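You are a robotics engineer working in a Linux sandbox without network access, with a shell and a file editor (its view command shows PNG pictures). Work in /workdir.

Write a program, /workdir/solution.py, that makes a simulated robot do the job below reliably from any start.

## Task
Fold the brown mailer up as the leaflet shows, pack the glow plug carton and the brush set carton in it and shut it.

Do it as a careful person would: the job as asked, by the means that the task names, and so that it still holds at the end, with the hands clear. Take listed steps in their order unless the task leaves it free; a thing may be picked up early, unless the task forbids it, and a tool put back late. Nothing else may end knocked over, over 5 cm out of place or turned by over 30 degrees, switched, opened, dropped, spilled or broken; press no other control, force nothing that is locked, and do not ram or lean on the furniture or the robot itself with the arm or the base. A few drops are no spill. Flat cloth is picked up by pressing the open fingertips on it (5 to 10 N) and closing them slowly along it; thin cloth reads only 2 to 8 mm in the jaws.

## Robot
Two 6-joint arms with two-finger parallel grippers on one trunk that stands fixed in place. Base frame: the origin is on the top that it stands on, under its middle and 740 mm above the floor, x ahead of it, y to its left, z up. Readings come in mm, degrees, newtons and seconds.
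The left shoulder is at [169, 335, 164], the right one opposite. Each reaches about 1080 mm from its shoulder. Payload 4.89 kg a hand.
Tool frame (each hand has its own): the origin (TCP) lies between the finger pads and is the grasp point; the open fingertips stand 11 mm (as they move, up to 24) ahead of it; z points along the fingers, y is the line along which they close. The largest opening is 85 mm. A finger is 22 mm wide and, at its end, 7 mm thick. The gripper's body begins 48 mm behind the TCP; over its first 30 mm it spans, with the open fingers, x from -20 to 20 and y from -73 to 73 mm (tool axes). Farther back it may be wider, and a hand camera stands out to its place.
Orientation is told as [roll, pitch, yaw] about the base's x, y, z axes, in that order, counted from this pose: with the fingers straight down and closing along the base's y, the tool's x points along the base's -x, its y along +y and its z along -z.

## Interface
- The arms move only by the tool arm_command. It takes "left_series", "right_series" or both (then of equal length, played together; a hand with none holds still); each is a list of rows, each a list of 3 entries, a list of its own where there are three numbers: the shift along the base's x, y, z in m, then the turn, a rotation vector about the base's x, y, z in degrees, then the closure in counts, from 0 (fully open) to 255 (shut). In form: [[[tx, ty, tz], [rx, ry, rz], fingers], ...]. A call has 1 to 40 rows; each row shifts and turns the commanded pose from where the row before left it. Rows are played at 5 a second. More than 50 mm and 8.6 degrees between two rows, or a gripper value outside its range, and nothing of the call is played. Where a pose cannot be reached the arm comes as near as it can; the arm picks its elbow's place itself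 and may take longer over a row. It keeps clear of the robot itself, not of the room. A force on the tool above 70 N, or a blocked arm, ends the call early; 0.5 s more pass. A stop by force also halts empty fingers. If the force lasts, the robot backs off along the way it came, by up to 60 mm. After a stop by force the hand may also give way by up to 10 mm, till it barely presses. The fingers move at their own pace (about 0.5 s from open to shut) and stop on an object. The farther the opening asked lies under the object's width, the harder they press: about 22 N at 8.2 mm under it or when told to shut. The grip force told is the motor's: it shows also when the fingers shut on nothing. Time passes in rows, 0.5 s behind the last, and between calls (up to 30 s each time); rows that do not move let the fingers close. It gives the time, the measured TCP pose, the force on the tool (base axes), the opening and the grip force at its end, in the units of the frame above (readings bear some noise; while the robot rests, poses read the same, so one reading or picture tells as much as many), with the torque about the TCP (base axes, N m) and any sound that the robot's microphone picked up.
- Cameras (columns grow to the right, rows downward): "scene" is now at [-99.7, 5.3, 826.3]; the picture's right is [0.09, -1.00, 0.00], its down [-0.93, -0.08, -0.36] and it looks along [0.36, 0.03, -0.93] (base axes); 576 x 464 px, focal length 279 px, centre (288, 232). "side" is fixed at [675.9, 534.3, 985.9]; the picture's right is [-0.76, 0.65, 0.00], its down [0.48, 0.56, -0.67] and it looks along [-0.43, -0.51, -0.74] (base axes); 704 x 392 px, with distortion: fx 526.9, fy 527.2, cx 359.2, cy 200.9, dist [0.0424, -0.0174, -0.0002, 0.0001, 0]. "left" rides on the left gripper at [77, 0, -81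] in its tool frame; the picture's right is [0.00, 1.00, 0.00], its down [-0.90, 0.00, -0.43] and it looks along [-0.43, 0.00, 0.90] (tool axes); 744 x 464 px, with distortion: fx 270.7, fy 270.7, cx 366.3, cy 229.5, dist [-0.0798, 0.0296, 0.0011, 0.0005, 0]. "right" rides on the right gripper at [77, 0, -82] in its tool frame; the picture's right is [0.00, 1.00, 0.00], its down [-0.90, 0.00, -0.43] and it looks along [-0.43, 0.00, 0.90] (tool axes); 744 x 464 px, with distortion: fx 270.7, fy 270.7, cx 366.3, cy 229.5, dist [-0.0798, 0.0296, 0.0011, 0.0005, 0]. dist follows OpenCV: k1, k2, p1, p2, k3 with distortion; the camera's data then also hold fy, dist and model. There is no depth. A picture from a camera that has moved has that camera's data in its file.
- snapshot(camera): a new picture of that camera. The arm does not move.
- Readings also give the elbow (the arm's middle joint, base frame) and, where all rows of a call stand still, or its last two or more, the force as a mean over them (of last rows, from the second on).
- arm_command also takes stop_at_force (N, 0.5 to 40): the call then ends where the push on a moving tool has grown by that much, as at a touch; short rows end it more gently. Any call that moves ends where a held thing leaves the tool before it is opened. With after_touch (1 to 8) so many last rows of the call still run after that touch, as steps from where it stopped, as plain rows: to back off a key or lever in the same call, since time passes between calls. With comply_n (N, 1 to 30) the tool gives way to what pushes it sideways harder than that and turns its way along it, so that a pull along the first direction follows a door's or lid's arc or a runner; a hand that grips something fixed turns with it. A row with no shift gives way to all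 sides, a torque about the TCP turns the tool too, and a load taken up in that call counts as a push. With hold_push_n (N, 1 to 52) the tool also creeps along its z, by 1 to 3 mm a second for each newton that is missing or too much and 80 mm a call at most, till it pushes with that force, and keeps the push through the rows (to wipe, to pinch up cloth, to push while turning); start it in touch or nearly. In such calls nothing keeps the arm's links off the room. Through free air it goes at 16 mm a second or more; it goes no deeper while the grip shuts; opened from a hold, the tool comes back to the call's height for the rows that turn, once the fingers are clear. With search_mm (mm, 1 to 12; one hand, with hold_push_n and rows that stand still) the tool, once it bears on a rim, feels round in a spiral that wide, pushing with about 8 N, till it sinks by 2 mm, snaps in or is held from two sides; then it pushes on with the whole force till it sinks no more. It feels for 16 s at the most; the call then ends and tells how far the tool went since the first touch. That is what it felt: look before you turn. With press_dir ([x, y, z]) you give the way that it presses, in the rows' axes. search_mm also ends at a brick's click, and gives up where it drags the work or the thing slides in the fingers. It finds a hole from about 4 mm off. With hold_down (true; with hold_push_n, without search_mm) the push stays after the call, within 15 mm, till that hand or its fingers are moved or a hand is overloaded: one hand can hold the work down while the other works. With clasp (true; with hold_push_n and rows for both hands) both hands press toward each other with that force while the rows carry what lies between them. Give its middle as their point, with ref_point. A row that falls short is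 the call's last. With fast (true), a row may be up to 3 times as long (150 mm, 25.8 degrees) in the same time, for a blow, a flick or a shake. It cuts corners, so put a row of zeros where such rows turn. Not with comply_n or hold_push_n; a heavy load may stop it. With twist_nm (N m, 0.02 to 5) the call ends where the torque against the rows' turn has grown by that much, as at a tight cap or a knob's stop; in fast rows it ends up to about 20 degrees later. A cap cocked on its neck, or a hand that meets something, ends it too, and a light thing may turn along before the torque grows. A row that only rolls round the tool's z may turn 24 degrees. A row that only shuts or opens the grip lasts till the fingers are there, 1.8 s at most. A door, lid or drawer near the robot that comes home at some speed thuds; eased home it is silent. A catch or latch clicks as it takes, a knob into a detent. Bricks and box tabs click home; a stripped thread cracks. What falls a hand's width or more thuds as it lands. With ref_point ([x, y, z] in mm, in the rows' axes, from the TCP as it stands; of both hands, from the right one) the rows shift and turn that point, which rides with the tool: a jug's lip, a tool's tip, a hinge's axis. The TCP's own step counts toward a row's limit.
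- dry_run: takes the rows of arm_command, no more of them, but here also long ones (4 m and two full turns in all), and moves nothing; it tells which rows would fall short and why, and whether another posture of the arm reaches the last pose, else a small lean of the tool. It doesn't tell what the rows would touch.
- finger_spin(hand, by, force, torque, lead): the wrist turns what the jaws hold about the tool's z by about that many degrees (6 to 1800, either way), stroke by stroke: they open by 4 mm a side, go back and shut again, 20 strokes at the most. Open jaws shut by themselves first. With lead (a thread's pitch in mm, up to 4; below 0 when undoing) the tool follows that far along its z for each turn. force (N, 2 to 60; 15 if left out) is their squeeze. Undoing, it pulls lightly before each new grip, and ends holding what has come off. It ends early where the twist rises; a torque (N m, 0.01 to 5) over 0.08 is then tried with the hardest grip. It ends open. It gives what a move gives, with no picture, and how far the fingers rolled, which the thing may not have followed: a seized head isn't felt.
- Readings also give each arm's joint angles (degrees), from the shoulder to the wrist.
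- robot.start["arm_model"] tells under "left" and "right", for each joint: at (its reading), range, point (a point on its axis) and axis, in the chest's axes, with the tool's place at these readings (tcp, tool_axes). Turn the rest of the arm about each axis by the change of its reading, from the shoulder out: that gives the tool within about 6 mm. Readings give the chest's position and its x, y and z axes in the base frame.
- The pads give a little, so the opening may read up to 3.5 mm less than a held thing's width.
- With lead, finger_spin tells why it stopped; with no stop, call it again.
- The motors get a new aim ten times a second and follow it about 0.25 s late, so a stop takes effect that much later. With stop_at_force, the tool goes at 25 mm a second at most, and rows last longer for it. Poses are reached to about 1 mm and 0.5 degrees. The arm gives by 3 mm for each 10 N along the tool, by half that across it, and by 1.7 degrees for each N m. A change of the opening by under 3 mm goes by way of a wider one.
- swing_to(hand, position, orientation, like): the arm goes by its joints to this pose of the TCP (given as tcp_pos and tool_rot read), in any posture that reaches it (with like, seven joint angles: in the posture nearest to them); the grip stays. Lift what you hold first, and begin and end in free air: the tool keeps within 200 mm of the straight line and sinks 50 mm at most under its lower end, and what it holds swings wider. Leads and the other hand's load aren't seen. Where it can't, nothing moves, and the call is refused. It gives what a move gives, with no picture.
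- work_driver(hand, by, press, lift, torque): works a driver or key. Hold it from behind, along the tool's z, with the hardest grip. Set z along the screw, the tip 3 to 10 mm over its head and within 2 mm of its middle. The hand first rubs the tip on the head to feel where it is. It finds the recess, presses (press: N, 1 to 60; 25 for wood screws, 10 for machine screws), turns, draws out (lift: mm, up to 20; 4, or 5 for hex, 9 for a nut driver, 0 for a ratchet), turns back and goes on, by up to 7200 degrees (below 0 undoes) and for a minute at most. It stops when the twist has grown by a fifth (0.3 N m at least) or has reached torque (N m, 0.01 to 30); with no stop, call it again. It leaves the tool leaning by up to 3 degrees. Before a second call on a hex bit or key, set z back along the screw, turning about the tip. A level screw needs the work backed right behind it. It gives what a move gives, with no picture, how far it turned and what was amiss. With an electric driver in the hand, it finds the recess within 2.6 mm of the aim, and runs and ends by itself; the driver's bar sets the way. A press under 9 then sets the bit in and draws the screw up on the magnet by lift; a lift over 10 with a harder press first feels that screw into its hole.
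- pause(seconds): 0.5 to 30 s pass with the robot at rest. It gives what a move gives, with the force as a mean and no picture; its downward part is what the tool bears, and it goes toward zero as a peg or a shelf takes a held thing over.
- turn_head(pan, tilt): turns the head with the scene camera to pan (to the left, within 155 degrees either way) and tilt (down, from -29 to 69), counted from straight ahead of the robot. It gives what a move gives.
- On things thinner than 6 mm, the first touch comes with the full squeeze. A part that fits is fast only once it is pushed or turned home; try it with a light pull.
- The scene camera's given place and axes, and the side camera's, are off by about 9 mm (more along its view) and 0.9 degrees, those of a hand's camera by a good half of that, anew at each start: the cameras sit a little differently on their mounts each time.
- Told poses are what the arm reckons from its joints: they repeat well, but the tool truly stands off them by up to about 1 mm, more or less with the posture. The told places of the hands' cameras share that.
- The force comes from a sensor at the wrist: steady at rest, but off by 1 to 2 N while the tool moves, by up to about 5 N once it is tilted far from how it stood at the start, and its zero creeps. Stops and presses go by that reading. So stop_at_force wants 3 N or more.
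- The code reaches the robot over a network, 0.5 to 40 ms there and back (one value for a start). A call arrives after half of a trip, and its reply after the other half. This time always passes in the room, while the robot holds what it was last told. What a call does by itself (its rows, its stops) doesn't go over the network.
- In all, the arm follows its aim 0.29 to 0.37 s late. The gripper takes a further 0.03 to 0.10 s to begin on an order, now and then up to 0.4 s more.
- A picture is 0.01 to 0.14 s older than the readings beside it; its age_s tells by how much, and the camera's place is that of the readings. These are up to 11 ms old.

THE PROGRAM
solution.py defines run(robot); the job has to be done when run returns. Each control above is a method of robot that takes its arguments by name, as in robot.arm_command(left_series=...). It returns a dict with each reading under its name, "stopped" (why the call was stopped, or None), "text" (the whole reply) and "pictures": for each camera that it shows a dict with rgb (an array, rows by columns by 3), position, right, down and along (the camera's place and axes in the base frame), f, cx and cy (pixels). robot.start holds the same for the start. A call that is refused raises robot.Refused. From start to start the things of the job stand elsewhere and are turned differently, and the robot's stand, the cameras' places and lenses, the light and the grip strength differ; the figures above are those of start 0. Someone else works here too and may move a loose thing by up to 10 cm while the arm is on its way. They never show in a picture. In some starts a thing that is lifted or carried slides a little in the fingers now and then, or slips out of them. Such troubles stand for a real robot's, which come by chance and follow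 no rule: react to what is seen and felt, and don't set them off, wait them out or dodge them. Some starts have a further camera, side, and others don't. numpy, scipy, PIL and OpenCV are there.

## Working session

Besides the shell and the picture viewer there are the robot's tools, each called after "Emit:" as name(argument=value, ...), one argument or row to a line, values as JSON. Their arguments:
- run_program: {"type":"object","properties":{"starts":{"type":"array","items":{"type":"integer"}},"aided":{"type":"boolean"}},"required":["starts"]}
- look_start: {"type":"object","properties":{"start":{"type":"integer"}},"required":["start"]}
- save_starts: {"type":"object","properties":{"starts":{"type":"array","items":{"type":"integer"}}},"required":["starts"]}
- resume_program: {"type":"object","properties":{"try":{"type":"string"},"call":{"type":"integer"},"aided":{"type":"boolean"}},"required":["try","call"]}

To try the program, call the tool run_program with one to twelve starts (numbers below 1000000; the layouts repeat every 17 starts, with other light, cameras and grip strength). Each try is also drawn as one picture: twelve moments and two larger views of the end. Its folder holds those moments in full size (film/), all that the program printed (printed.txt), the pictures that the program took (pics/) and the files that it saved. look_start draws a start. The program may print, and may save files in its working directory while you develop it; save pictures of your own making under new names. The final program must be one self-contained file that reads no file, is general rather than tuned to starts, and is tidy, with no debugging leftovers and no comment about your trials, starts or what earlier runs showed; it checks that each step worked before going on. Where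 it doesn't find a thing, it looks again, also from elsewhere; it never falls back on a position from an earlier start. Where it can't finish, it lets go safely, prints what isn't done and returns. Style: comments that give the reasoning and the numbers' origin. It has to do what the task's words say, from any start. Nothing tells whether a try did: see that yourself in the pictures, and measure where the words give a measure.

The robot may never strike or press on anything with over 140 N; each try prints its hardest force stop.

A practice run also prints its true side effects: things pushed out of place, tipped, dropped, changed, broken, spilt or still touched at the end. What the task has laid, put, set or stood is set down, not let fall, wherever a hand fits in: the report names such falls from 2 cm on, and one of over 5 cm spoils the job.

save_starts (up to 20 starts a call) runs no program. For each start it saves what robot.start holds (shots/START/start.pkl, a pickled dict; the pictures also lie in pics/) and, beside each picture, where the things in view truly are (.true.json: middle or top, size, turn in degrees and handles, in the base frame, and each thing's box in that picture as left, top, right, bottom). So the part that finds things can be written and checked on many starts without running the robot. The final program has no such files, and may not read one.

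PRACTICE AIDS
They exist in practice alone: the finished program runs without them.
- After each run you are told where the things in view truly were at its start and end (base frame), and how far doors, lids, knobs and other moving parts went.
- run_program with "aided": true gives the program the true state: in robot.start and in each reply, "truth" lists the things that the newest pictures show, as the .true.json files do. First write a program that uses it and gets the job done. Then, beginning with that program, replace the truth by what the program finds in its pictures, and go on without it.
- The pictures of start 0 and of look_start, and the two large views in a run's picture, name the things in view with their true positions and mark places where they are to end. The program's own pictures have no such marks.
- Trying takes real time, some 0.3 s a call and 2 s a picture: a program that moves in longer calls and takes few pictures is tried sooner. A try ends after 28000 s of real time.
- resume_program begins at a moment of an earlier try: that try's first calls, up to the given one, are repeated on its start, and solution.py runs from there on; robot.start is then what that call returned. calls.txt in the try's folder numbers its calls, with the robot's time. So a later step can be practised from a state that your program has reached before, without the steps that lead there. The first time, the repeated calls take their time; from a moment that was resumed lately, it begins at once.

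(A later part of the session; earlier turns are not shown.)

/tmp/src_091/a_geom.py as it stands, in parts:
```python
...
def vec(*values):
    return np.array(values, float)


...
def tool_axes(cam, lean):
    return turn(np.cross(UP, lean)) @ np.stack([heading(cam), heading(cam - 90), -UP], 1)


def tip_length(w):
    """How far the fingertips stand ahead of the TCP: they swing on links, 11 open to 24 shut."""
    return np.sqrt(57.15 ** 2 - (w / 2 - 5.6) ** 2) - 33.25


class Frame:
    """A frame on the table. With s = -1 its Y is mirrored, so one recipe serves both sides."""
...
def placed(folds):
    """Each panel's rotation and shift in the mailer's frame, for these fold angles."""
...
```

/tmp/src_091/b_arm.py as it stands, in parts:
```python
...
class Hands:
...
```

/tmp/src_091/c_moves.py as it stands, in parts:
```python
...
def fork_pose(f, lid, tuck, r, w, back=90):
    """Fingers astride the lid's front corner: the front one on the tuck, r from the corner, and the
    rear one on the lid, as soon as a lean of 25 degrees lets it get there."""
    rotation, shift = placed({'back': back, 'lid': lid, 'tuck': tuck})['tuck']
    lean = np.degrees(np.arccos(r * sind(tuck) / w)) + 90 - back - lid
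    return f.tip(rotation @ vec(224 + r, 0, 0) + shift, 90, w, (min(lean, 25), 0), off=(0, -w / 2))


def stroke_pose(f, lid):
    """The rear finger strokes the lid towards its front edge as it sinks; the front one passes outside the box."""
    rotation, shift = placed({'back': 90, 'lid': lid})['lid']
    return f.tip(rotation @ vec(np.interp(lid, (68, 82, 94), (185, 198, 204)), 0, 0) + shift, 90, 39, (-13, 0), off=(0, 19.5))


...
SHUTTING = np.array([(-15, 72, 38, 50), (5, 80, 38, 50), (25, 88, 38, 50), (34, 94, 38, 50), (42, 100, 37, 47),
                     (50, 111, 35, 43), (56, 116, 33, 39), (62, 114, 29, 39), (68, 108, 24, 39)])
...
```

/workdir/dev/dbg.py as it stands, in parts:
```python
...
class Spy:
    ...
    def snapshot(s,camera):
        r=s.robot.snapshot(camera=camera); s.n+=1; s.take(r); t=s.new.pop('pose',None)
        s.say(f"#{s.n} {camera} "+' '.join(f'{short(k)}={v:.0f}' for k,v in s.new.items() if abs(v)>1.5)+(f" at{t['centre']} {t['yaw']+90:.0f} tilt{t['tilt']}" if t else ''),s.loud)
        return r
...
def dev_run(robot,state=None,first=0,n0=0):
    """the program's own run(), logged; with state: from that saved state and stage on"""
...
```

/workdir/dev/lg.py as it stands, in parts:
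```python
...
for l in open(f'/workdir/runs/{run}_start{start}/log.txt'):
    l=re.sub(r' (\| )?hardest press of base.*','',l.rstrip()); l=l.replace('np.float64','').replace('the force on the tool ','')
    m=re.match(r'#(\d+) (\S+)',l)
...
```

```bash
cd /workdir; for d in runs/086_start* runs/091_start*; do [ -f $d/log.txt ] || continue; echo "== $d"; awk '/^shut_needs/{f=1} f' $d/log.txt | grep -v -e dry_run -e ' saved' -e '^#[0-9]* \(scene\|left\|right\)' | sed 's/hardest press of base.*//; s/el[0-9]* j7 [-0-9]*//' | awk 'NR==1 || (NR>=9 && NR<=14)' | cut -c1-150; grep ' look ' $d/log.txt | tail -2 | cut -c1-150; done
```

```text
== runs/086_start102
shut_needs Way(margin=np.float64(25.0), hand='right', s=-1, option=()) [ 277.6 -108.8  -20.1]
#404 801s r19 tip[115.1  -0.3 239.3] F[ 0.1 -0.2  1.6] w50.0 oF[-0.8  0.7 21.4]  
#405 807s r28 tip[-26.8  -0.4  90.4] F[1.3 1.7 0.7] w40.0 oF[-0.2  1.3  1.4]  stopped in row 28 (right hand): the held thing left the tool
#406 808s l1 tip[ 5.4 95.1 66. ] F[-3.1  4.3 22.6] w0.0 oF[1.7 1.5 0. ]  
#407 809s r1 tip[-27.4  -0.3  88.3] F[ 0.6 -1.9  3.3] w40.0 oF[-3.7  3.8 23. ]  
#408 811s r9 tip[-49.5   0.   59.8] F[1.7 1.5 5.8] w40.0 oF[-2.8  3.8 22.5]  
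#409 pause {'seconds': 6}
#392 look front=90 back=87 lid=-28 tuck=64 fe+=80 be+=80 w+=89 o+=89 t+=90 i+=90 fe-=90 be-=82 w-=87 o-=89 t-=87 i-=90 at[ 278. -109.  -20.] err[0. 0.
#418 look front=89 back=91 lid=86 tuck=85 fe+=79 be+=79 w+=89 o+=89 t+=88 i+=90 fe-=90 be-=84 w-=87 o-=89 t-=87 i-=90 at[ 277. -109.  -20.] err[0. 0.]
== runs/086_start105
#389 look front=91 back=84 lid=-23 tuck=61 fe+=83 be+=80 w+=88 o+=89 t+=90 i+=90 fe-=72 be-=76 w-=84 o-=89 t-=90 i-=90 at[ 323. -164.   30.] err[0. 0.
#465 look front=91 back=84 lid=-23 tuck=61 fe+=83 be+=80 w+=88 o+=89 t+=90 i+=90 fe-=72 be-=75 w-=84 o-=89 t-=90 i-=90 at[ 323. -163.   30.] err[0. 0.
== runs/086_start108
shut_needs Way(margin=np.float64(25.0), hand='left', s=1, option=()) [286.7  66.5  31.8]
#414 807s l17 tip[113.7   0.2 239.4] F[ 0.  -1.1 -2.8] w50.0 oF[ 0.4 -1.1 22.2]  
#415 813s l28 tip[-26.7   0.1  88.3] F[ 2.2 -2.7  3.3] w39.2 oF[-0.4 -0.7 21.8]  
#416 816s l9 tip[-48.3   0.5  60.1] F[ 3.3 -0.4  5.2] w39.6 oF[-0.4 -1.  21.7]  
#417 pause {'seconds': 6}
#418 824s l6 tip[-49.1   0.7 103.2] F[ 2.   0.  -0.3] w38.8 oF[-0.5 -0.8 22.2]  
#420 829s l22 tip[222.6 140.4 319.5] F[-0.8  0.3 -4.4] w0.0 oF[-0.2 -1.2 21.7]  
#402 look front=91 back=86 lid=-26 tuck=65 fe+=84 be+=84 w+=87 o+=89 t+=94 i+=92 fe-=77 be-=90 w-=86 o-=89 t-=90 i-=90 at[287.  66.  32.] err[0. 0.] 0
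#426 look front=89 back=92 lid=87 tuck=89 fe+=84 be+=84 w+=87 o+=88 t+=94 i+=92 fe-=77 be-=90 w-=86 o-=90 t-=88 i-=90 at[287.  66.  32.] err[0. 0.] 0.
== runs/086_start111
shut_needs Way(margin=np.float64(11.929708858658898), hand='left', s=1, option=()) [342.  178.1 -20.4]
#425 885s l23 tip[113.1  -1.5 239.3] F[ 1.   0.4 -0.7] w50.4 oF[-1.  -0.8 18.6]  
#426 891s l28 tip[-26.8  -1.4  90.7] F[-0.3 -0.1  1.2] w40.8 oF[-0.  -0.2  2.8]  stopped in row 28 (left hand): the held thing left the tool
#427 893s r1 tip[  5.8 -92.8  67. ] F[-0.3 -1.1  2.1] w0.0 oF[-2.1  0.4  1.9]  stopped in row 1 (left hand): the held thing left the tool
#428 894s l1 tip[-27.9  -0.7  88.3] F[-4.  -1.   4.5] w40.0 oF[0.5 0.3 1.4]  
#429 896s l9 tip[-49.2  -0.4  59.5] F[0.2 0.2 5.8] w39.7 oF[-0.9 -0.1  0.5]  
#430 pause {'seconds': 6}
#413 look front=90 back=86 lid=-26 tuck=64 fe+=73 be+=75 w+=84 o+=89 t+=88 i+=90 fe-=83 be-=82 w-=89 o-=89 t-=87 i-=90 at[342. 178. -20.] err[0. 0.] 0
#439 look front=89 back=92 lid=87 tuck=87 fe+=75 be+=73 w+=84 o+=89 t+=88 i+=90 fe-=82 be-=82 w-=89 o-=89 t-=87 i-=90 at[340. 181. -19.] err[0. 0.] 0.
== runs/086_start114
#600 look front=86 back=87 tuck=8 fe+=87 be+=85 o+=29 t+=64 i+=38 fe-=90 be-=90 o-=40 t-=58 i-=43 at[262. 107.  30.] err[0. 0.] 0.0
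#633 look front=86 back=87 tuck=7 fe+=87 be+=85 o+=29 t+=64 i+=38 fe-=90 be-=90 o-=39 t-=59 i-=43 at[263. 107.  30.] err[0. 0.] 0.0
== runs/086_start115
shut_needs Way(margin=np.float64(25.0), hand='left', s=1, option=()) [325.9 -90.5 -11. ]
#388 786s l22 tip[109.6  -0.6 241.4] F[-0.4  0.5 -1. ] w50.4 oF[-1.4 -0.5 22.3]  
#389 793s l27 tip[-26.8  -0.3  90.5] F[-0.7 -0.5  0.6] w38.9 oF[-1.8 -0.2  3.8]  stopped in row 27 (left hand): the held thing left the tool
#390 794s r1 tip[  4.2 -94.6  66.1] F[-4.2 -0.3 23.2] w0.0 oF[-0.8 -0.4  0. ]  
#391 795s l2 tip[-26.8  -0.3  89.2] F[-0.4  0.2  3. ] w39.1 oF[-4.2 -0.2 22.8]  
#392 797s l9 tip[-49.2  -0.4  59.4] F[1.7 0.3 4.2] w39.6 oF[-3.9  0.1 23. ]  
#393 pause {'seconds': 6}
#376 look front=91 back=86 lid=-24 tuck=61 fe+=78 be+=78 w+=90 o+=90 t+=90 i+=90 fe-=82 be-=81 w-=84 o-=89 t-=90 i-=90 at[326. -91. -11.] err[0. 0.] 0
#402 look front=89 back=91 lid=84 tuck=83 fe+=79 be+=80 w+=90 o+=90 t+=90 i+=90 fe-=82 be-=82 w-=84 o-=89 t-=90 i-=90 at[326. -91. -11.] err[0. 0.] 0.
== runs/086_start117
shut_needs Way(margin=np.float64(25.0), hand='left', s=1, option=()) [236.8  70.4  40. ]
#548 937s l16 tip[114.5  -0.1 238.4] F[ 0.5 -0.5  0.6] w50.4 oF[-0.3 -0.4 20.6]  
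#549 944s l28 tip[-27.   -1.1  87.9] F[-1.4 -0.1  4.4] w40.1 oF[ 0.5 -0.5 20. ]  
#550 945s l9 tip[-31.5  -0.4  83.7] F[-0.2 -0.4  0.7] w38.9 oF[-0.4 -0.2  2.2]  stopped in row 4 (left hand): the held thing left the tool
#551 946s r1 tip[  4.7 -95.3  65.6] F[ 1.1 -2.3 21.6] w0.0 oF[-0.6 -0.2  0.3]  
#552 948s l9 tip[-49.7  -0.6  59.6] F[ 2.5 -0.6  7.2] w39.6 oF[ 0.9 -2.3 21.3]  
#553 pause {'seconds': 6}
#536 look front=90 back=87 lid=-28 tuck=65 fe+=84 be+=84 w+=85 o+=89 t+=80 i+=90 fe-=78 be-=79 w-=82 o-=90 t-=84 i-=90 at[237.  70.  40.] err[0. 0.] 0
#562 look front=89 back=92 lid=88 tuck=88 fe+=84 be+=84 w+=85 o+=88 t+=76 i+=90 fe-=77 be-=83 w-=82 o-=89 t-=82 i-=90 at[236.  71.  40.] err[0. 0.] 0.
== runs/086_start118
shut_needs Way(margin=np.float64(25.0), hand='right', s=-1, option=()) [235.8 -71.  -41.7]
#401 834s r16 tip[120.3   0.4 242. ] F[-0.5 -0.7 -0.7] w49.6 oF[ 1.   0.5 20.8]  
#402 840s r28 tip[-17.5   1.  108.9] F[-1.3  0.6  1.7] w40.3 oF[0.4 0.6 2.6]  stopped in row 27 (right hand): the held thing left the tool
#403 840s l1 tip[ 3.7 93.8 66.2] F[-1.1 -1.3 20.9] w0.0 oF[-1.1  0.5  1.7]  
#404 842s r5 tip[-26.6   0.3  89.1] F[0.  0.7 0.8] w39.2 oF[0.5 0.  3. ]  stopped in row 5 (right hand): the held thing left the tool
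#405 843s l1 tip[ 3.7 93.9 66.2] F[-0.4 -1.3 19.8] w0.0 oF[-0.   0.9  0.2]  
#406 844s r1 tip[-27.1   0.5  88.2] F[0.5 2.6 3.2] w39.5 oF[-0.6 -1.3 19.8]  
#389 look front=91 back=86 lid=-26 tuck=54 fe+=78 be+=90 w+=85 o+=89 t+=90 i+=90 fe-=84 be-=84 w-=84 o-=89 t-=80 i-=90 at[236. -71. -42.] err[0. 0.] 0
#417 look front=89 back=91 lid=87 tuck=88 fe+=79 be+=90 w+=85 o+=90 t+=88 i+=90 fe-=83 be-=83 w-=79 o-=88 t-=76 i-=90 at[236. -70. -42.] err[0. 0.] 0.
== runs/091_start204
shut_needs Way(margin=np.float64(25.0), hand='right', s=-1, option=()) [ 272.4 -105.7  -19.9]
#404 796s r19 tip[121.2   0.6 237.8] F[-1.3 -0.   0.1] w50.0 oF[-2.1 -0.  22.2]  
#405 802s r29 tip[-26.7   0.8  88.8] F[2.2 2.2 2.8] w38.5 oF[-1.5  0.6 21.1]  
#406 804s r9 tip[-31.9   0.   85.5] F[ 0.4  0.1 -0.7] w41.4 oF[0.2 0.4 1.7]  stopped in row 4 (right hand): the held thing left the tool
#407 805s l1 tip[ 4.8 94.4 65.7] F[-3.5  3.1 22.3] w0.0 oF[ 0.6  0.6 -0.6]  
#408 807s r9 tip[-49.    0.6  59.4] F[3.3 0.1 4.1] w40.0 oF[-2.4  2.6 22.1]  
#409 pause {'seconds': 6}
#392 look front=90 back=85 lid=-28 tuck=65 fe+=79 be+=80 w+=90 o+=89 t+=87 i+=90 fe-=82 be-=82 w-=89 o-=89 t-=90 i-=90 at[ 272. -106.  -20.] err[0. 0.
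#418 look front=89 back=91 lid=87 tuck=84 fe+=78 be+=81 w+=90 o+=90 t+=85 i+=90 fe-=82 be-=82 w-=89 o-=89 t-=90 i-=90 at[ 273. -106.  -20.] err[0. 0.]
== runs/091_start205
shut_needs Way(margin=np.float64(25.0), hand='left', s=1, option=()) [328.3 -89.6  -9.8]
#384 757s l22 tip[112.    0.3 240.9] F[0.2 0.3 0.3] w49.7 oF[-0.1  0.1 22.4]  
#385 763s l28 tip[-26.5   0.5  89.1] F[-0.6 -1.4  5.1] w39.6 oF[ 0.1 -0.3 22.1]  
#386 764s l9 tip[-29.9   1.3  85.6] F[-0.4  0.   0.1] w38.9 oF[ 0.5 -0.7  2.5]  stopped in row 3 (left hand): the held thing left the tool
#387 765s r1 tip[  5.6 -94.   67.1] F[-0.7  1.9 23.5] w0.0 oF[-0.1 -0.5 -0.3]  
#388 768s l9 tip[-49.5  -0.4  59.4] F[0.8 1.3 5.5] w39.2 oF[-0.7  1.8 23.8]  
#389 pause {'seconds': 6}
#372 look front=91 back=87 lid=-26 tuck=62 fe+=83 be+=90 w+=87 o+=89 t+=88 i+=90 fe-=85 be-=90 w-=85 o-=88 t-=86 i-=90 at[328. -90. -10.] err[0. 0.] 0
#398 look front=89 back=91 lid=84 tuck=84 fe+=82 be+=90 w+=87 o+=89 t+=87 i+=90 fe-=85 be-=90 w-=85 o-=88 t-=86 i-=90 at[329. -90. -10.] err[0. 0.] 0.
== runs/091_start206
shut_needs Way(margin=np.float64(13.33726711592945), hand='left', s=1, option=()) [344.8 178.7 -19.5]
#413 822s l23 tip[116.9  -0.8 238.1] F[ 0.1 -0.6  0.7] w50.4 oF[ 0.9 -2.  20.8]  
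#414 828s l28 tip[-28.9  -0.4  87.6] F[2.5 1.1 0. ] w40.8 oF[ 0.2 -2.8 21.8]  
#415 831s l9 tip[-50.5  -0.1  59.6] F[-0.5  2.9  4.6] w39.1 oF[ 0.2 -2.1 21.2]  
#416 pause {'seconds': 6}
#417 839s l6 tip[-51.5  -0.3 103.6] F[ 1.   1.2 -1.3] w39.1 oF[ 0.1 -2.1 21. ]  
#419 845s l28 tip[ 10.8 136.  319.6] F[ 0.3 -0.2 -4.1] w0.0 oF[ 0.3 -2.6 20.7]  
#401 look front=90 back=86 lid=-28 tuck=65 fe+=87 be+=76 w+=85 o+=90 t+=90 i+=90 fe-=81 be-=78 w-=87 o-=90 t-=90 i-=90 at[345. 179. -19.] err[0. 0.] 0
#425 look front=88 back=92 lid=89 tuck=87 fe+=86 be+=74 w+=85 o+=89 t+=90 i+=90 fe-=80 be-=83 w-=87 o-=91 t-=90 i-=90 at[344. 178. -19.] err[0. 0.] 0.
== runs/091_start207
shut_needs Way(margin=np.float64(9.204047559324522), hand='right', s=-1, option=()) [ 326.1 -161.5   29. ]
#414 904s r24 tip[114.2  -0.6 236.8] F[-1.4  1.4  0.3] w50.0 oF[-0.6  0.3 19.7]  
#415 911s r28 tip[-27.2  -0.4  87. ] F[-0.1 -0.6 -0.2] w38.8 oF[-0.2  0.3  2.2]  stopped in row 28 (right hand): the held thing left the tool
#416 912s l1 tip[ 4.8 93.4 66. ] F[-1.  -1.3 21.6] w0.0 oF[ 0.3 -0.6 -0.2]  
#417 912s r1 tip[-27.3  -0.3  87.3] F[ 1.3 -0.6  0.8] w38.8 oF[-1.1 -1.2 21.6]  
#418 915s r9 tip[-49.6   0.2  59.2] F[ 1.4 -1.1  6.3] w39.2 oF[ 0.6 -0.6 21.7]  
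#419 pause {'seconds': 6}
#402 look front=91 back=87 lid=-28 tuck=64 fe+=82 be+=80 w+=88 o+=90 t+=94 i+=93 fe-=73 be-=88 o-=89 t-=90 i-=90 at[ 326. -162.   29.] err[0. 0.] 0.0
#428 look front=89 back=91 lid=94 tuck=84 fe+=81 be+=82 w+=88 o+=90 t+=94 i+=93 fe-=71 be-=88 w-=47 o-=89 t-=90 i-=90 at[ 326. -162.   29.] err[0. 0.]
== runs/091_start208
shut_needs Way(margin=np.float64(25.0), hand='right', s=-1, option=()) [ 274.9 -108.7  -19.5]
#390 775s r19 tip[113.4  -0.3 239.6] F[-1.5 -0.9  0.2] w50.4 oF[-0.9 -0.5 20.6]  
#391 782s r28 tip[-27.2   0.4  90.9] F[-0.7  0.9  1.6] w40.8 oF[-0.5  0.7  2.3]  stopped in row 28 (right hand): the held thing left the tool
#392 783s l1 tip[ 4.6 95.4 67.4] F[-0.1  1.1  3. ] w0.0 oF[-0.5  1.6  2.2]  stopped in row 1 (right hand): the held thing left the tool
#393 784s r2 tip[-27.5  -0.4  88.2] F[-2.3  1.7  1.6] w39.9 oF[ 0.3 -0.1  1.3]  stopped in row 2 (right hand): the held thing left the tool
#394 785s r1 tip[-27.6  -0.4  88.3] F[-1.5  1.8  2.1] w39.9 oF[0.1 0.1 1.1]  
#395 788s r9 tip[-49.8   0.5  59.8] F[0.3 0.3 6.1] w39.9 oF[ 0.5 -0.3  0.8]  
#378 look front=90 back=86 lid=-26 tuck=63 fe+=79 be+=79 w+=90 o+=89 t+=89 i+=90 fe-=83 be-=83 w-=87 o-=89 t-=87 i-=90 at[ 275. -109.  -20.] err[0. 0.
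#405 look front=89 back=91 lid=87 tuck=84 fe+=80 be+=81 w+=90 o+=90 t+=87 i+=90 fe-=83 be-=83 w-=87 o-=89 t-=87 i-=90 at[ 269. -107.  -20.] err[0. 0.]
== runs/091_start209
shut_needs Way(margin=np.float64(25.0), hand='right', s=-1, option=()) [ 262.6 -106.   -24.6]
#505 952s r18 tip[112.7   0.3 239.6] F[-0.2  2.  -1. ] w50.0 oF[-2.5  0.4 24.1]  
#506 958s r28 tip[-22.9   0.7 100. ] F[0.9 0.2 2.5] w40.7 oF[0.4 1.2 3.5]  stopped in row 28 (right hand): the held thing left the tool
#507 959s l1 tip[ 5.5 95.3 66.8] F[0.2 0.8 2.8] w0.0 oF[ 1.7 -1.6  1.5]  stopped in row 1 (right hand): the held thing left the tool
#508 960s r3 tip[-25.6   0.6  98.3] F[ 5.4 -7.1 31.7] w42.9 oF[-0.3  0.7  2. ]  
#509 962s r9 tip[-36.1   3.4  96.8] F[-1.3 -0.3  3.2] w38.5 oF[0.5 0.4 1. ]  stopped in row 8 (right hand): the force on the tool passed its limit at 
Trying again: the right arm was stopped: stopped in row 8 (right hand): the force on the tool passed its limit at 79 N (the readings are from after th
#545 look front=84 back=91 lid=35 tuck=64 fe+=78 be+=90 w+=88 o+=90 t+=88 i+=90 fe-=85 be-=85 w-=78 o-=90 t-=77 i-=90 at[ 297. -119.  -26.] err[0. 0.]
#548 look front=84 back=91 lid=35 tuck=64 fe+=78 be+=90 w+=88 o+=90 t+=88 i+=90 fe-=85 be-=86 w-=76 o-=90 t-=75 i-=90 at[ 297. -119.  -26.] err[0. 0.]
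== runs/091_start211
shut_needs Way(margin=np.float64(25.0), hand='right', s=-1, option=()) [ 177.7 -106.6  -40.1]
#492 1092s r16 tip[115.3   0.2 240. ] F[0.  0.6 0.9] w50.0 oF[-0.7  0.3 19.6]  
#493 1098s r28 tip[-26.5   0.4  90.2] F[-0.6  0.2  0.3] w39.2 oF[-0.1  1.1  1.2]  stopped in row 28 (right hand): the held thing left the tool
#494 1099s l1 tip[ 5.1 94.1 66.8] F[-1.3  2.5 18.8] w0.0 oF[-0.5  0.6  0.6]  
#495 1100s r2 tip[-27.3   0.3  87.9] F[0.  1.2 3.5] w39.6 oF[-1.1  2.4 18.7]  
#496 1102s r9 tip[-49.6  -0.2  59.3] F[ 0.8 -1.1  7. ] w40.0 oF[-1.3  2.  18.6]  
#497 pause {'seconds': 6}
#480 look front=85 back=86 lid=-26 tuck=60 fe+=77 be+=90 w+=85 o+=88 t+=86 i+=90 fe-=85 be-=84 w-=88 o-=90 t-=56 i-=95 at[ 178. -107.  -40.] err[0. 0.
#506 look front=89 back=91 lid=88 tuck=88 fe+=77 be+=90 w+=85 o+=87 t+=84 i+=90 fe-=85 be-=85 w-=88 o-=91 t-=48 i-=95 at[ 177. -107.  -41.] err[0. 0.]
== runs/091_start213
shut_needs Way(margin=np.float64(18.39745163276102), hand='left', s=1, option=()) [165.3 107.2  40. ]
#438 891s l16 tip[113.5  -0.  238. ] F[-0.8  0.3  0.6] w49.9 oF[-0.9  0.1 20.3]  
#439 898s l29 tip[-28.8  -0.5  87.1] F[0.6 0.5 0.4] w39.6 oF[-0.6  0.  19.3]  
#440 901s l9 tip[-50.2  -0.2  59.6] F[3.4 0.4 6.3] w40.0 oF[-1.   0.1 19. ]  
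#441 pause {'seconds': 6}
#442 909s l6 tip[-50.9  -0.4 102.6] F[ 0.8  0.1 -0.8] w39.2 oF[-0.6  0.4 19.4]  
#444 914s l21 tip[307.3   0.7 321. ] F[-2.  -0.3  0.3] w0.0 oF[-1.4 -0.5 19.7]  
#426 look front=86 back=89 lid=-31 tuck=64 fe+=84 be+=83 w+=85 o+=89 t+=70 i+=90 fe-=81 be-=80 w-=91 o-=89 t-=89 i-=90 at[165. 107.  40.] err[0. 0.] 0
#450 look front=90 back=92 lid=88 tuck=88 fe+=84 be+=84 w+=85 o+=90 t+=64 i+=90 fe-=77 be-=77 w-=91 o-=88 t-=87 i-=90 at[164. 108.  40.] err[0. 0.] 0.
== runs/091_start214
shut_needs Way(margin=np.float64(25.0), hand='left', s=1, option=()) [199. 106.  42.]
#385 749s l16 tip[113.5   0.1 239.8] F[-0.1  1.  -1.4] w50.0 oF[-1.8 -0.3 20.2]  
#386 755s l28 tip[-22.1  -0.6 100. ] F[-1.9  0.1  0.9] w39.6 oF[ 0.3 -1.   2.4]  stopped in row 28 (left hand): the held thing left the tool
#387 756s r1 tip[  5.5 -94.5  66.3] F[ 0.1 -1.3 22. ] w0.0 oF[-1.9 -0.3  1.2]  
#388 757s l3 tip[-26.2  -0.5  88. ] F[1.  1.1 3.3] w40.0 oF[ 0.2 -1.  21.9]  
#389 760s l9 tip[-48.6  -0.2  59.5] F[2.6 0.5 3.6] w39.6 oF[ 0.2 -1.  21.8]  
#390 pause {'seconds': 6}
#373 look front=87 back=87 lid=-27 tuck=62 fe+=83 be+=83 w+=86 o+=89 t+=94 i+=93 fe-=79 be-=79 w-=90 o-=89 t-=88 i-=90 at[199. 106.  42.] err[0. 0.] 0
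#399 look front=89 back=91 lid=87 tuck=89 fe+=84 be+=84 w+=86 o+=91 t+=93 i+=93 fe-=77 be-=76 w-=90 o-=87 t-=86 i-=90 at[198. 107.  42.] err[0. 0.] 0.
== runs/091_start215
shut_needs Way(margin=np.float64(25.0), hand='left', s=1, option=()) [321.1 -90.5  -8.8]
#381 742s l22 tip[112.7   0.2 242.3] F[-1.1 -1.6 -0.4] w49.6 oF[ 0.1 -1.4 21.7]  
#382 748s l28 tip[-19.4   0.1 106.4] F[-1.8  1.4  2.6] w42.4 oF[ 1.7 -1.3  2.8]  stopped in row 27 (left hand): the held thing left the tool
#383 749s r1 tip[  5.9 -93.9  66.9] F[-0.1  4.2 21.9] w0.0 oF[0.9 0.8 2.8]  
#384 750s l4 tip[-26.4  -0.3  87.1] F[2.5 0.2 2.5] w39.2 oF[ 0.3 -1.7  3.1]  stopped in row 4 (left hand): the held thing left the tool
#385 751s r1 tip[  5.9 -94.3  66.8] F[ 0.7 -1.3 21.4] w0.0 oF[2.  0.1 2.1]  
#386 752s l1 tip[-27.2  -0.5  87.6] F[ 2.3 -0.1  2.4] w39.2 oF[ 0.8 -1.2 21.4]  
#369 look front=91 back=85 lid=-23 tuck=60 fe+=81 be+=81 w+=90 o+=89 t+=90 i+=90 fe-=90 be-=80 w-=84 o-=87 t-=90 i-=90 at[321. -90.  -9.] err[0. 0.] 0
#397 look front=89 back=90 lid=84 tuck=84 fe+=81 be+=81 w+=90 o+=89 t+=90 i+=90 fe-=90 be-=82 w-=84 o-=88 t-=90 i-=90 at[323. -90.  -9.] err[0. 0.] 0.
== runs/091_start216
shut_needs Way(margin=np.float64(25.0), hand='left', s=1, option=()) [329.2  89.2   9.8]
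#434 857s l20 tip[111.9   0.9 238.5] F[ 0.1  0.3 -1.1] w50.2 oF[-2.2 -0.5 22.5]  
#435 864s l28 tip[-26.7   0.7  91.1] F[-2.3 -0.   1.3] w39.1 oF[ 0.2 -1.4  2.5]  stopped in row 28 (left hand): the held thing left the tool
#436 864s r1 tip[  5.2 -94.6  65.7] F[-2.9 -4.1 25.4] w0.0 oF[-3.3  1.1  1.9]  
#437 866s l2 tip[-26.7  -0.1  88.4] F[-2.9  3.7  5.5] w40.3 oF[-2.4 -4.  25.6]  
#438 868s l9 tip[-48.7  -0.5  59.5] F[ 1.  -0.4  3.8] w39.1 oF[-2.3 -3.9 25.5]  
#439 pause {'seconds': 6}
#422 look front=90 back=87 lid=-27 tuck=64 fe+=90 be+=90 w+=83 o+=89 t+=83 i+=90 fe-=90 be-=82 w-=87 o-=89 t-=85 i-=90 at[329.  89.  10.] err[0. 0.] 0
#448 look front=90 back=91 lid=85 tuck=83 fe+=90 be+=90 w+=83 o+=88 t+=83 i+=90 fe-=90 be-=84 w-=87 o-=89 t-=83 i-=90 at[330.  90.  10.] err[0. 0.] 0.
== runs/091_start218
shut_needs Way(margin=np.float64(13.07083928441017), hand='left', s=1, option=()) [345.1 178.9 -20. ]
#447 936s l23 tip[116.6  -0.1 239.3] F[0.4 1.2 1.8] w50.0 oF[-0.6 -3.  20.1]  
#448 942s l28 tip[-21.5   0.8 100.1] F[-2.1  0.5  2. ] w38.9 oF[ 0.8 -2.2  2.2]  stopped in row 28 (left hand): the held thing left the tool
#449 943s r1 tip[  4.6 -94.   66. ] F[-2.6 -4.2 20. ] w0.0 oF[-2.1  0.9  1.7]  
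#450 944s l3 tip[-26.    0.2  88.4] F[0.5 1.  4. ] w40.3 oF[-3. -4. 20.]  
#451 947s l9 tip[-47.9  -0.6  59.2] F[ 2.1 -1.   5.6] w38.9 oF[-2.7 -3.7 20.5]  
#452 pause {'seconds': 6}
#435 look front=90 back=86 lid=-27 tuck=65 fe+=90 be+=77 w+=86 o+=90 t+=90 i+=90 fe-=81 be-=79 w-=89 o-=90 t-=90 i-=90 at[345. 179. -20.] err[0. 0.] 0
#461 look front=88 back=92 lid=88 tuck=87 fe+=90 be+=73 w+=86 o+=89 t+=90 i+=90 fe-=80 be-=83 w-=89 o-=91 t-=90 i-=90 at[346. 178. -20.] err[0. 0.] 0.
```

```bash
cd /workdir; ls runs/091_start209/film runs/091_start209/pics | tail -40; tail -30 runs/091_start209/calls.txt | cut -c1-200
```

```text
539_right.json
539_right.png
560_scene.json
560_scene.png
561_left.json
561_left.png
562_right.json
562_right.png
565_scene.json
565_scene.png
566_right.json
566_right.png
571_scene.json
571_scene.png
572_left.json
572_left.png
573_right.json
573_right.png
576_scene.json
576_scene.png
577_right.json
577_right.png
582_scene.json
582_scene.png
583_left.json
583_left.png
584_right.json
584_right.png
585_scene.json
585_scene.png
586_left.json
586_left.png
587_right.json
587_right.png
588_scene.json
588_scene.png
589_left.json
589_left.png
590_right.json
590_right.png
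519 977.8 s snapshot
520 977.9 s snapshot
521 981.1 s dry_run
522 987.4 s arm_command
523 987.4 s snapshot
524 987.5 s snapshot
525 988.3 s dry_run
526 990.3 s arm_command
527 990.4 s dry_run
528 996.2 s arm_command
529 996.2 s snapshot
530 996.3 s snapshot
531 996.4 s snapshot
532 999.4 s dry_run
533 1003.2 s arm_command
534 1003.2 s snapshot
535 1003.3 s snapshot
536 1004.1 s dry_run
537 1006.2 s arm_command
538 1006.2 s dry_run
539 1009.6 s arm_command
540 1009.7 s snapshot
541 1009.8 s snapshot
542 1009.9 s snapshot
543 1011.0 s snapshot
544 1011.2 s snapshot
545 1011.3 s snapshot
546 1012.3 s snapshot
547 1012.4 s snapshot
548 1012.5 s snapshot
```

```bash
cd /workdir; cp solution.py /tmp/solution_log091.py; cat > solution.py <<'E'
import sys; sys.path.insert(0,'/workdir/dev'); import dbg; from dbg import *
def run(robot):
    play=Hands.play
    def play2(h,hand,path,**o):
        r=play(h,hand,path,**o)
        if 505<=h.robot.n and len(path)!=1 and h.robot.n<520:
            h.robot.loud=True; h.robot.snapshot('scene'); h.robot.snapshot('left'); h.robot.snapshot('right')
            print({k:(t['centre'],t['yaw']) for k,t in h.robot.truth.items() if 'carton' in k})
        if h.robot.n>=520: raise SystemExit
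        return r
    Hands.play=play2
    try: dbg.dev_run(robot,'/workdir/runs/091_start209/state_493.pkl',5,493)
    except SystemExit: pass
E
python3 - <<'E'
import sys; sys.path.insert(0,'/workdir/dev'); import dbg; from dbg import *
f=Frame(0,0,0)
for c in SHUTTING:
    p=fork_pose(f,*c); A=tool_axes(p.cam,p.lean); tip=p.tcp+tip_length(p.w)*A[:,2]
    R,s=placed({'back':90,'lid':c[0],'tuck':c[1]})['tuck']
    print(c,'tip',tip,'lean',p.lean,'fingers',tip+A[:,1]*p.w/2,tip-A[:,1]*p.w/2,'corner',R@vec(224,0,0)+s,'end',R@vec(282,0,0)+s)
for a in (72,75,78,82,94):
    p=stroke_pose(f,a); A=tool_axes(p.cam,p.lean); tip=p.tcp+tip_length(p.w)*A[:,2]; print(a,tip,tip+A[:,1]*p.w/2,tip-A[:,1]*p.w/2)
E
```

```text
[-15  72  38  50] tip [ 72.8   0.  179.3] lean [25.  0.  0.] fingers [ 95.4   0.  168.7] [ 50.1   0.  189.9] corner [ 82.    0.  169.2] end [ 33.4   0.  200.8]
[ 5 80 38 50] tip [ 29.8   0.  165.3] lean [25.  0.  0.] fingers [ 52.4   0.  154.8] [  7.1   0.  175.9] corner [ 45.    0.  172.6] end [-12.8   0.  177.6]
[25 88 38 50] tip [ -1.9   0.  141.5] lean [15.6  0.   0. ] fingers [ 22.2   0.  134.8] [-25.9   0.  148.2] corner [  9.   0. 163.] end [-44.4   0.  140.4]
[34 94 38 50] tip [-10.8   0.  128.4] lean [6.7 0.  0. ] fingers [ 14.1   0.  125.5] [-35.6   0.  131.3] corner [ -5.6   0.  154.7] end [-51.3   0.  119. ]
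[ 42 100  37  47] tip [-16.7   0.  117.5] lean [-2.8  0.   0. ] fingers [  6.7   0.  118.6] [-40.2   0.  116.3] corner [-17.4   0.  145.5] end [-53.1   0.   99.7]
[ 50 111  35  43] tip [-18.    0.  104.9] lean [-9.5  0.   0. ] fingers [  3.2   0.  108.5] [-39.2   0.  101.4] corner [-27.9   0.  134.5] end [-46.7   0.   79.6]
[ 56 116  33  39] tip [-20.3   0.   98. ] lean [-15.5   0.    0. ] fingers [ -1.5   0.  103.2] [-39.1   0.   92.7] corner [-34.5   0.  125.4] end [-42.6   0.   68. ]
[ 62 114  29  39] tip [-23.4   0.   91.9] lean [-14.8   0.    0. ] fingers [-4.5  0.  96.9] [-42.2   0.   87. ] corner [-40.2   0.  115.9] end [-44.3   0.   58. ]
[ 68 108  24  39] tip [-27.6   0.   86.7] lean [-13.8   0.    0. ] fingers [-8.7  0.  91.3] [-46.5   0.   82. ] corner [-44.9   0.  105.9] end [-48.9   0.   48.1]
72 [-30.8   0.   85.1] [-11.8   0.   89.5] [-49.8   0.   80.7]
75 [-34.6   0.   82.3] [-15.6   0.   86.7] [-53.6   0.   77.9]
78 [-38.3   0.   79.2] [-19.3   0.   83.6] [-57.3   0.   74.8]
82 [-43.    0.   74.6] [-24.   0.  79.] [-62.    0.   70.2]
94 [-49.9   0.   57.7] [-30.9   0.   62.1] [-68.9   0.   53.3]
```

Emit:
resume_program(
  try="091_start209",
  call=493,
  aided=true,
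)

```text
start 209: the program ran to its end; ended at 965 s after 29 calls; force stops 3, the hardest at 79 N; side effects: post box left roll is still touched; picture: runs/092_start209/film.png
truly, at the start (base frame, mm): brown mailer middle [175.0, 55.0, 2.0], turned 54.0 degrees; glow plug carton middle [99.0, -287.0, 9.0], turned 131.0 degrees; brown mailer inside top [172.0, 57.0, 3.0], turned 54.0 degrees; brush set carton middle [205.0, 428.0, 10.0], turned 87.0 degrees; brown mailer right front ear middle [310.0, 94.0, 2.0], turned to -0.0 degrees (shut 90.0, open 0.0); brown mailer front wall middle [245.0, 4.0, 2.0], turned to 0.0 degrees (shut 90.0, open 0.0); brown mailer right outer wall middle [249.0, 154.0, 2.0], turned to -0.0 degrees (shut 90.0, open 0.0); brown mailer right wall top middle [270.0, 183.0, 2.0], turned to 0.0 degrees (shut 90.0, open 0.0); brown mailer right inner wall middle [291.0, 212.0, 2.0], turned to 0.0 degrees (shut 90.0, open 0.0); brown mailer left front ear middle [178.0, -85.0, 2.0], turned to -0.0 degrees (shut 90.0, open 0.0)
truly, at the end (base frame, mm): brown mailer middle [259.0, -105.0, 2.0], turned -117.0 degrees; glow plug carton middle [259.0, -103.0, 12.0], turned -118.0 degrees; brown mailer inside top [263.0, -106.0, 3.0], turned -117.0 degrees; brush set carton middle [259.0, -104.0, 31.0], turned -118.0 degrees; brown mailer left lid wing middle [299.0, -34.0, 97.0], turned to 88.1 degrees (shut 90.0, open 0.0); brown mailer left wall top middle [299.0, -26.0, 67.0], turned to 82.5 degrees (shut 90.0, open 0.0); brown mailer left outer wall middle [300.0, -23.0, 34.0], turned to 89.6 degrees (shut 90.0, open 0.0); brown mailer left inner wall middle [297.0, -30.0, 35.0], turned to 96.8 degrees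 (shut 90.0, open 0.0); brown mailer tuck flap middle [229.0, -89.0, 149.0], turned to 63.8 degrees (shut 90.0, open 0.0); brown mailer left back ear middle [325.0, -40.0, 32.0], turned to 89.5 degrees (shut 90.0, open 0.0); brown mailer left front ear middle [268.0, -11.0, 35.0], turned to 89.6 degrees (shut 90.0, open 0.0); brown mailer lid middle [280.0, -115.0, 110.0], turned to 32.8 degrees (shut 90.0, open 0.0); brown mailer back wall middle [307.0, -129.0, 34.0], turned to 91.2 degrees (shut 90.0, open 0.0); brown mailer front wall middle [208.0, -79.0, 34.0], turned to 83.4 degrees (shut 90.0, open 0.0); brown mailer right lid wing middle [226.0, -178.0, 97.0], turned to 87.1 degrees (shut 90.0, open 0.0); brown mailer right wall top middle [220.0, -183.0, 67.0], turned to 89.1 degrees (shut 90.0, open 0.0)
truly, parts that move: brown mailer right front ear turns from 90 (shut) to 0 (open) degrees: -0 at the start, -62.4 to 152 on the way, 89.5 at the end; brown mailer front wall turns from 90 (shut) to 0 (open) degrees: 0 at the start, 0 to 156.2 on the way, 83.4 at the end; brown mailer right outer wall turns from 90 (shut) to 0 (open) degrees: -0 at the start, -0 to 90.2 on the way, 89.6 at the end; brown mailer right wall top turns from 90 (shut) to 0 (open) degrees: 0 at the start, 0 to 99.3 on the way, 89.1 at the end; brown mailer right inner wall turns from 90 (shut) to 0 (open) degrees: 0 at the start, 0 to 107.1 on the way, 87 at the end; brown mailer left front ear turns from 90 (shut) to 0 (open) degrees: -0 at the start, -62.4 to 153.4 on the way, 89.6 at the end; brown mailer right back ear turns from 90 (shut) to 0 (open) degrees: 0 at the start, -65.3 to 152 on the way, 89.5 at the end; brown mailer back wall turns from 90 (shut) to 0 (open) degrees: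 -0 at the start, -0.1 to 158.6 on the way, 91.2 at the end
#506 scene t+=82 o+=90 i+=97 be+=90 fe+=90 w+=88 tuck=63 back=86 front=91 lid=-26 w-=86 t-=92 at[265.0, -107.0, 2.0] -24 tilt0
#507 left t+=82 o+=90 i+=97 be+=90 fe+=90 w+=88 tuck=63 back=86 front=91 lid=-26 w-=86 t-=92 at[265.0, -107.0, 2.0] -24 tilt0
#508 right t+=82 o+=90 i+=97 be+=90 fe+=90 w+=88 tuck=63 back=86 front=91 lid=-26 w-=86 t-=92 at[265.0, -107.0, 2.0] -24 tilt0
{'glow plug carton': ([263.0, -105.0, 12.0], -116.0), 'brush set carton': ([264.0, -106.0, 31.0], -116.0)}
#510 scene t+=82 w+=88 tuck=99 lid=58 o+=90 i+=97 be+=90 fe+=90 front=84 w-=88 t-=92 back=91 at[265.0, -107.0, 2.0] -24 tilt0
#511 left t+=82 w+=88 tuck=99 lid=58 o+=90 i+=97 be+=90 fe+=90 front=84 w-=88 t-=92 back=91 at[265.0, -107.0, 2.0] -24 tilt0
#512 right t+=82 w+=88 tuck=99 lid=58 o+=90 i+=97 be+=90 fe+=90 front=84 w-=88 t-=92 back=91 at[265.0, -107.0, 2.0] -24 tilt0
{'glow plug carton': ([263.0, -105.0, 12.0], -116.0), 'brush set carton': ([264.0, -106.0, 30.0], -116.0)}
#513 961s r9 tip[-37.2   1.8  95. ] F[-0.2 -1.   3.9] w40.0 oF[0.3 0.1 1.8] el136 j7 -10 stopped in row 8 (right hand): the force on the tool passed its limit at 79 N (the readings are from after the 
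#515 scene t+=82 w+=89 tuck=100 lid=61 o+=90 i+=97 be+=90 fe+=90 front=83 w-=88 t-=89 fe-=90 at[259.0, -105.0, 2.0] -27 tilt0
#516 left t+=82 w+=89 tuck=100 lid=61 o+=90 i+=97 be+=90 fe+=90 front=83 w-=88 t-=89 fe-=90 at[259.0, -105.0, 2.0] -27 tilt0
#517 right t+=82 w+=89 tuck=100 lid=61 o+=90 i+=97 be+=90 fe+=90 front=83 w-=88 t-=89 fe-=90 at[259.0, -105.0, 2.0] -27 tilt0
{'glow plug carton': ([259.0, -103.0, 12.0], -118.0), 'brush set carton': ([259.0, -104.0, 31.0], -118.0)}
Trying again: the right arm was stopped: stopped in row 8 (right hand): the force on the tool passed its limit at 79 N (the readings are from after the stop); the commanded pose is now the measured on
#520 scene w+=88 t+=82 o+=90 i+=97 tuck=64 be+=90 fe+=90 lid=33 back=91 front=83 w-=87 t-=89 at[259.0, -105.0, 2.0] -27 tilt0
#521 left w+=88 t+=82 o+=90 i+=97 tuck=64 be+=90 fe+=90 lid=33 back=91 front=83 w-=87 t-=89 at[259.0, -105.0, 2.0] -27 tilt0
#522 right w+=88 t+=82 o+=90 i+=97 tuck=64 be+=90 fe+=90 lid=33 back=91 front=83 w-=87 t-=89 at[259.0, -105.0, 2.0] -27 tilt0
{'glow plug carton': ([259.0, -103.0, 12.0], -118.0), 'brush set carton': ([259.0, -104.0, 31.0], -118.0)}
```

```bash
cd /workdir; grep -h -E "out of reach|leant|blocked|limit at|Trying again|Looking again" runs/091_start*/log.txt -H | sed 's/runs.091_start//; s/.log.txt//; s/el[0-9]* j7 [-0-9]*//; s/hardest press of base.*//' | grep -v dry_run | cut -c1-260
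```

```text
204:#24 48s l22 tip[ 43.1 381.8 111.2] F[ 0.7  0.2 -1.4] w76.2 oF[-0.5 -0.6  0.1]  stopped in row 22 (left hand): the arm was blocked (arm near the robot's body)
207:#185 446s l16 tip[106.7  10.5 259.1] F[ 0.7  0.2 -1. ] w0.0 oF[-3.1 -2.4 31.2]  the left upper arm leant on something, up to 15 N
207:Trying again: the left arm finds no way to where it should go
207:#187 450s r6 tip[  -2.2 -206.8   84.7] F[-0.1 -0.2  0. ] w85.2 oF[ 0.2  0.4 -0.2]  the left upper arm leant on something, up to 14 N
209:#31 51s l6 tip[-142.6  320.5   32.5] F[-0.8  0.8  1. ] w75.5 oF[ 0.1 -0.1 -0.5]  left hand out of reach, approached as far as the arm can: row 4 (row 4: the arm would meet the robot's body; short by 4.0 mm and 0.0 degrees)
209:#43 70s l38 tip[-154.   -18.7    6.1] F[-0.2 -0.8  0.8] w52.2 oF[0.1 0.3 0.1]  stopped in row 20 (left hand): the force on the tool passed its limit at 70 N (the readings are from after the stop)
209:Trying again: the left arm was stopped: stopped in row 20 (left hand): the force on the tool passed its limit at 70 N (the readings are from after the stop); the commanded pose is now the measured one
209:#72 117s l32 tip[ 203.1 -538.2   44.4] F[ 0.2  0.  -2.3] w52.2 oF[0.  0.  0.1]  the right upper arm leant on something, up to 7 N
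209:#197 348s l13 tip[289.6  41.2  15.9] F[-0.5 -0.7  0.7] w0.0 oF[-0.2 -1.3  2.6]  stopped in row 6 (right hand): the force on the tool passed its limit at 70 N (the readings are from after the stop)
209:Trying again: the edge of the tuck was not felt
209:#509 962s r9 tip[-36.1   3.4  96.8] F[-1.3 -0.3  3.2] w38.5 oF[0.5 0.4 1. ]  stopped in row 8 (right hand): the force on the tool passed its limit at 79 N (the readings are from after the stop)
209:Trying again: the right arm was stopped: stopped in row 8 (right hand): the force on the tool passed its limit at 79 N (the readings are from after the stop); the commanded pose is now the measured one
209:Trying again: the mailer has been moved
209:Trying again: the mailer has been moved
209:Trying again: no place was found where the arms can do the next step
209:Trying again: no place was found where the arms can do the next step
211:#126 255s l13 tip[291.6  41.7  17.1] F[-0.2  0.2  0.1] w0.0 oF[-0.4  0.4  3.4]  stopped in row 6 (right hand): the force on the tool passed its limit at 70 N (the readings are from after the stop)
216:Trying again: the side wall did not click home
218:#194 406s l34 tip[15.7  9.1 33.6] F[ 2.6 -1.3  1.5] w0.0 oF[-1.4 -0.5  7.1]  stopped in row 34 (left hand): the force on the tool passed its limit at 70 N (the readings are from after the stop)
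218:Trying again: the left arm was stopped: stopped in row 34 (left hand): the force on the tool passed its limit at 70 N (the readings are from after the stop); the commanded pose is now the measured one
```

```bash
cd /workdir; grep -n "leant" runs/091_start207/log.txt | head -3 | cut -c1-80; N=$(grep -m1 "leant" runs/091_start207/log.txt | sed 's/#\([0-9]*\).*/\1/'); python3 dev/lg.py 091 207 $((N-22)) $((N+30)) 220; cat src/d_see.py | sed -n '/^class Room/,$p' | head -90
```

```text
211:#185 446s l16 tip[106.7  10.5 259.1] F[ 0.7  0.2 -1. ] w0.0 oF[-3.1 -2.4 31.
214:#187 450s r6 tip[  -2.2 -206.8   84.7] F[-0.1 -0.2  0. ] w85.2 oF[ 0.2  0.4 
#164 393s r29 tip[   0.6 -206.2  102.8] F[-0.  -0.4  0.2] w71.6 oF[ 0.4 -1.7 -0.3] el126 j7 -85
#167 397s r5 tip[  -0.2 -206.5   17.8] F[ 0.1 -0.2  0.5] w71.6 oF[-0.1 -1.2 -0.5] el132 j7 -85
#168 399s r5 tip[   0.2 -206.4    3.4] F[-1.1 -0.   8.1] w72.0 oF[-0.  -1.9  0.1] el132 j7 -85
#169 400s r5 tip[   0.6 -206.5    3.2] F[-2.  -0.7 13.7] w73.2 oF[ 0.4 -1.7 -0.1] el132 j7 -85
#170 402s r6 tip[   0.2 -206.6    2.8] F[-2.4 -0.4 21.7] w74.4 oF[ 0.1 -1.3 -0.5] el133 j7 -85
#171 404s r6 tip[   0.2 -206.4    2.5] F[-3.3 -0.9 28.3] w75.6 oF[ 0.2 -1.2 -0.5] el133 j7 -85
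#172 406s r5 tip[   0.5 -206.3    2.4] F[-3.4 -1.1 31. ] w75.6 oF[ 0.2 -1.  -0.4] el132 j7 -85
#174 410s l19 tip[283.3   0.6  79.5] F[ 0.1 -1.  -1.3] w47.6 oF[-2.9 -0.6 32.5] el133 j7 -69
#175 413s l9 tip[235.9   0.8  25.9] F[ 3.5  3.2 10.4] w3.2 oF[-2.8 -0.5 32.6] el142 j7 -66
#176 417s l17 tip[-24.9   0.6 183.4] F[ 1.  -0.5 -0.2] w3.2 oF[-2.9  0.1 32.4] el128 j7 19
#177 pause {'seconds': 3}
#178 422s l6 tip[127.4   0.8 182.2] F[-0.3 -0.3 -1.5] w3.2 oF[-2.7  0.3 32.7] el135 j7 -28
#179 424s l5 tip[127.    0.5 252.9] F[ 0.4 -0.5 -0.4] w30.0 oF[-3.1  0.2 32.6] el126 j7 -27
#181 426s l6 tip[261.9  10.3 250.4] F[-0.4  0.2 -0.3] w0.0 oF[-3.   0.3 32.4] el124 j7 -54
#182 428s l3 tip[261.6   9.9 130.5] F[-0.3 -0.2 -1.1] w0.0 oF[-2.8  0.  32.8] el140 j7 -54
#183 435s l34 tip[ 9.5  8.1 29.4] F[17.3  7.7 47.4] w0.0 oF[-3.1 -0.4 30.9] el152 j7 -2
#184 pause {'seconds': 6}
#185 446s l16 tip[106.7  10.5 259.1] F[ 0.7  0.2 -1. ] w0.0 oF[-3.1 -2.4 31.2] el125 j7 -25 the left upper arm leant on something, up to 15 N
Trying again: the left arm finds no way to where it should go
#187 450s r6 tip[  -2.2 -206.8   84.7] F[-0.1 -0.2  0. ] w85.2 oF[ 0.2  0.4 -0.2] el128 j7 -84 the left upper arm leant on something, up to 14 N
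#189 456s r29 tip[ -66.2 -508.5  319.6] F[ 1.6  0.8 -1.5] w0.0 oF[ 0.3  0.  -0.5] el99 j7 24
#191 460s r12 tip[-433.8 -746.2  356.5] F[-0.4  0.2 -0.1] w0.0 oF[ 0.   0.  -1.2] el101 j7 -1
#193 463s r10 tip[-722.3 -563.5  356. ] F[-0.6  0.   0.1] w0.0 oF[ 0.6 -0.2 -1.1] el101 j7 -2
#195 468s r17 tip[ -68.  -507.2  320.1] F[ 1.4  0.7 -1.3] w0.0 oF[ 0.4 -1.1 -0.1] el99 j7 24
#197 471s r12 tip[-433.9 -746.6  356.1] F[-0.   0.1  0. ] w0.0 oF[ 0.8 -0.8 -0.8] el101 j7 -2
#199 475s r10 tip[-722.1 -562.8  356.2] F[-0.3 -0.1 -0.1] w0.0 oF[ 0.5 -0.  -1.3] el101 j7 -1
#201 479s r10 tip[-434.3 -746.5  356.4] F[-0.4 -0.  -0.2] w0.0 oF[ 0.5 -0.4 -1.2] el101 j7 -1
#203 482s r10 tip[-722.1 -562.9  355.9] F[-0.3 -0.3 -0.1] w0.0 oF[-0.3 -0.2 -0.9] el102 j7 -1
#205 487s r17 tip[ -66.8 -509.2  319.7] F[ 1.1  1.  -1.6] w0.0 oF[ 0.1 -0.3 -0.5] el99 j7 24
#207 490s r12 tip[-433.2 -745.7  356.3] F[-0.2  0.1 -0.1] w0.0 oF[-0.1 -0.7 -1. ] el101 j7 -1
#209 494s r10 tip[-722.9 -563.6  356.5] F[-0.4  0.   0.1] w0.0 oF[-0.5 -0.5 -1.1] el101 j7 -2
#211 499s r17 tip[ -65.5 -507.5  319.5] F[ 1.3  1.  -1.6] w0.0 oF[ 0.2 -0.8 -1.2] el99 j7 24
#214 look front=80 back=93 tuck=8 fe+=-36 be+=-33 fe-=-35 be-=-32 at[128. 125.  40.] err[0. 0.] 0.0
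#214 next_wall done 1088s
side_needs Way(margin=(11.960903011864588), hand='right', s=-1, option=()) [128.3 125.4  39.5]
class Room:
    """Where the table ends and how far everything else is from any point above it."""

    def __init__(self, views):
        self.mat = ndimage.binary_opening(seen(views, 'mat'), iterations=2)
        near = [patch for patch in blobs(self.mat, 8000) if norm(PLAN[patch]).min() < 600]
        if not near:
            raise Trouble('the table was not found')
        table = filled(PLAN[np.any(near, 0)])
        self.inside = CELL * (ndimage.distance_transform_edt(table) - ndimage.distance_transform_edt(~table))
        self.height = self.arranged = self.flat = self.free = None

    def furnish(self, views, covered):
        """covered: the part of the plan that the mailer and the cartons cover."""
        self.height = np.zeros(covered.shape)
        # To the hands' cameras, which look at a low angle, glare on the mat is as white as the leaflet.
        # So their white counts only behind the robot, where the head sees little.
        white = seen([view for view in views if view.name == 'scene'], 'white') | seen(views, 'white') & (PLAN[..., 0] < 0)
        dull = np.any([view.shows(PLAN, 'clear') & ~view.shows(PLAN, 'white') for view in views], 0)
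        strange = (white | dull) & ~seen(views, 'mat') & ~grown(covered, 15) & (self.inside > 25)
        # The leaflet leans back from its foot by 36 degrees; the other things count as 110 mm high.
        sheets = blobs(ndimage.binary_opening(strange & white), 3000)
        if sheets:
            pieces = [sheet for sheet in sheets if norm(PLAN[sheet].mean(0) - PLAN[sheets[0]].mean(0)) < 380]
            leaflet = filled(PLAN[np.any(pieces, 0)])
            depths = [dot(PLAN, heading(a)) - dot(PLAN[leaflet], heading(a)).min() for a in range(-40, 41, 2)]
            behind_foot = max(depths, key=lambda depth: (depth[leaflet] < 15).sum())
            self.height = np.clip(1.38 * (behind_foot + CELL), 0, 270) * grown(leaflet, CELL)
            strange &= ~grown(leaflet, 25)
        for patch in blobs(ndimage.binary_opening(strange, iterations=3), 1500):
            self.height[patch] = 110
        self.arrange([])

    def arrange(self, footprints, blank=None):
        """Work the distances out anew, with cartons and the flat blank on these parts of the plan."""
        height = np.max([self.height] + [25 * footprint for footprint in footprints], 0)
        taken = height > 0 if blank is None else (height > 0) | blank
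        self.flat = CELL * ndimage.distance_transform_edt(~taken) - CELL / 2
        if not np.array_equal(height, self.arranged):
            solid = height[..., None] > CELL * np.arange(66)
            self.free = CELL * ndimage.distance_transform_edt(~solid).astype(np.float32) - CELL / 2
        self.arranged = height
```

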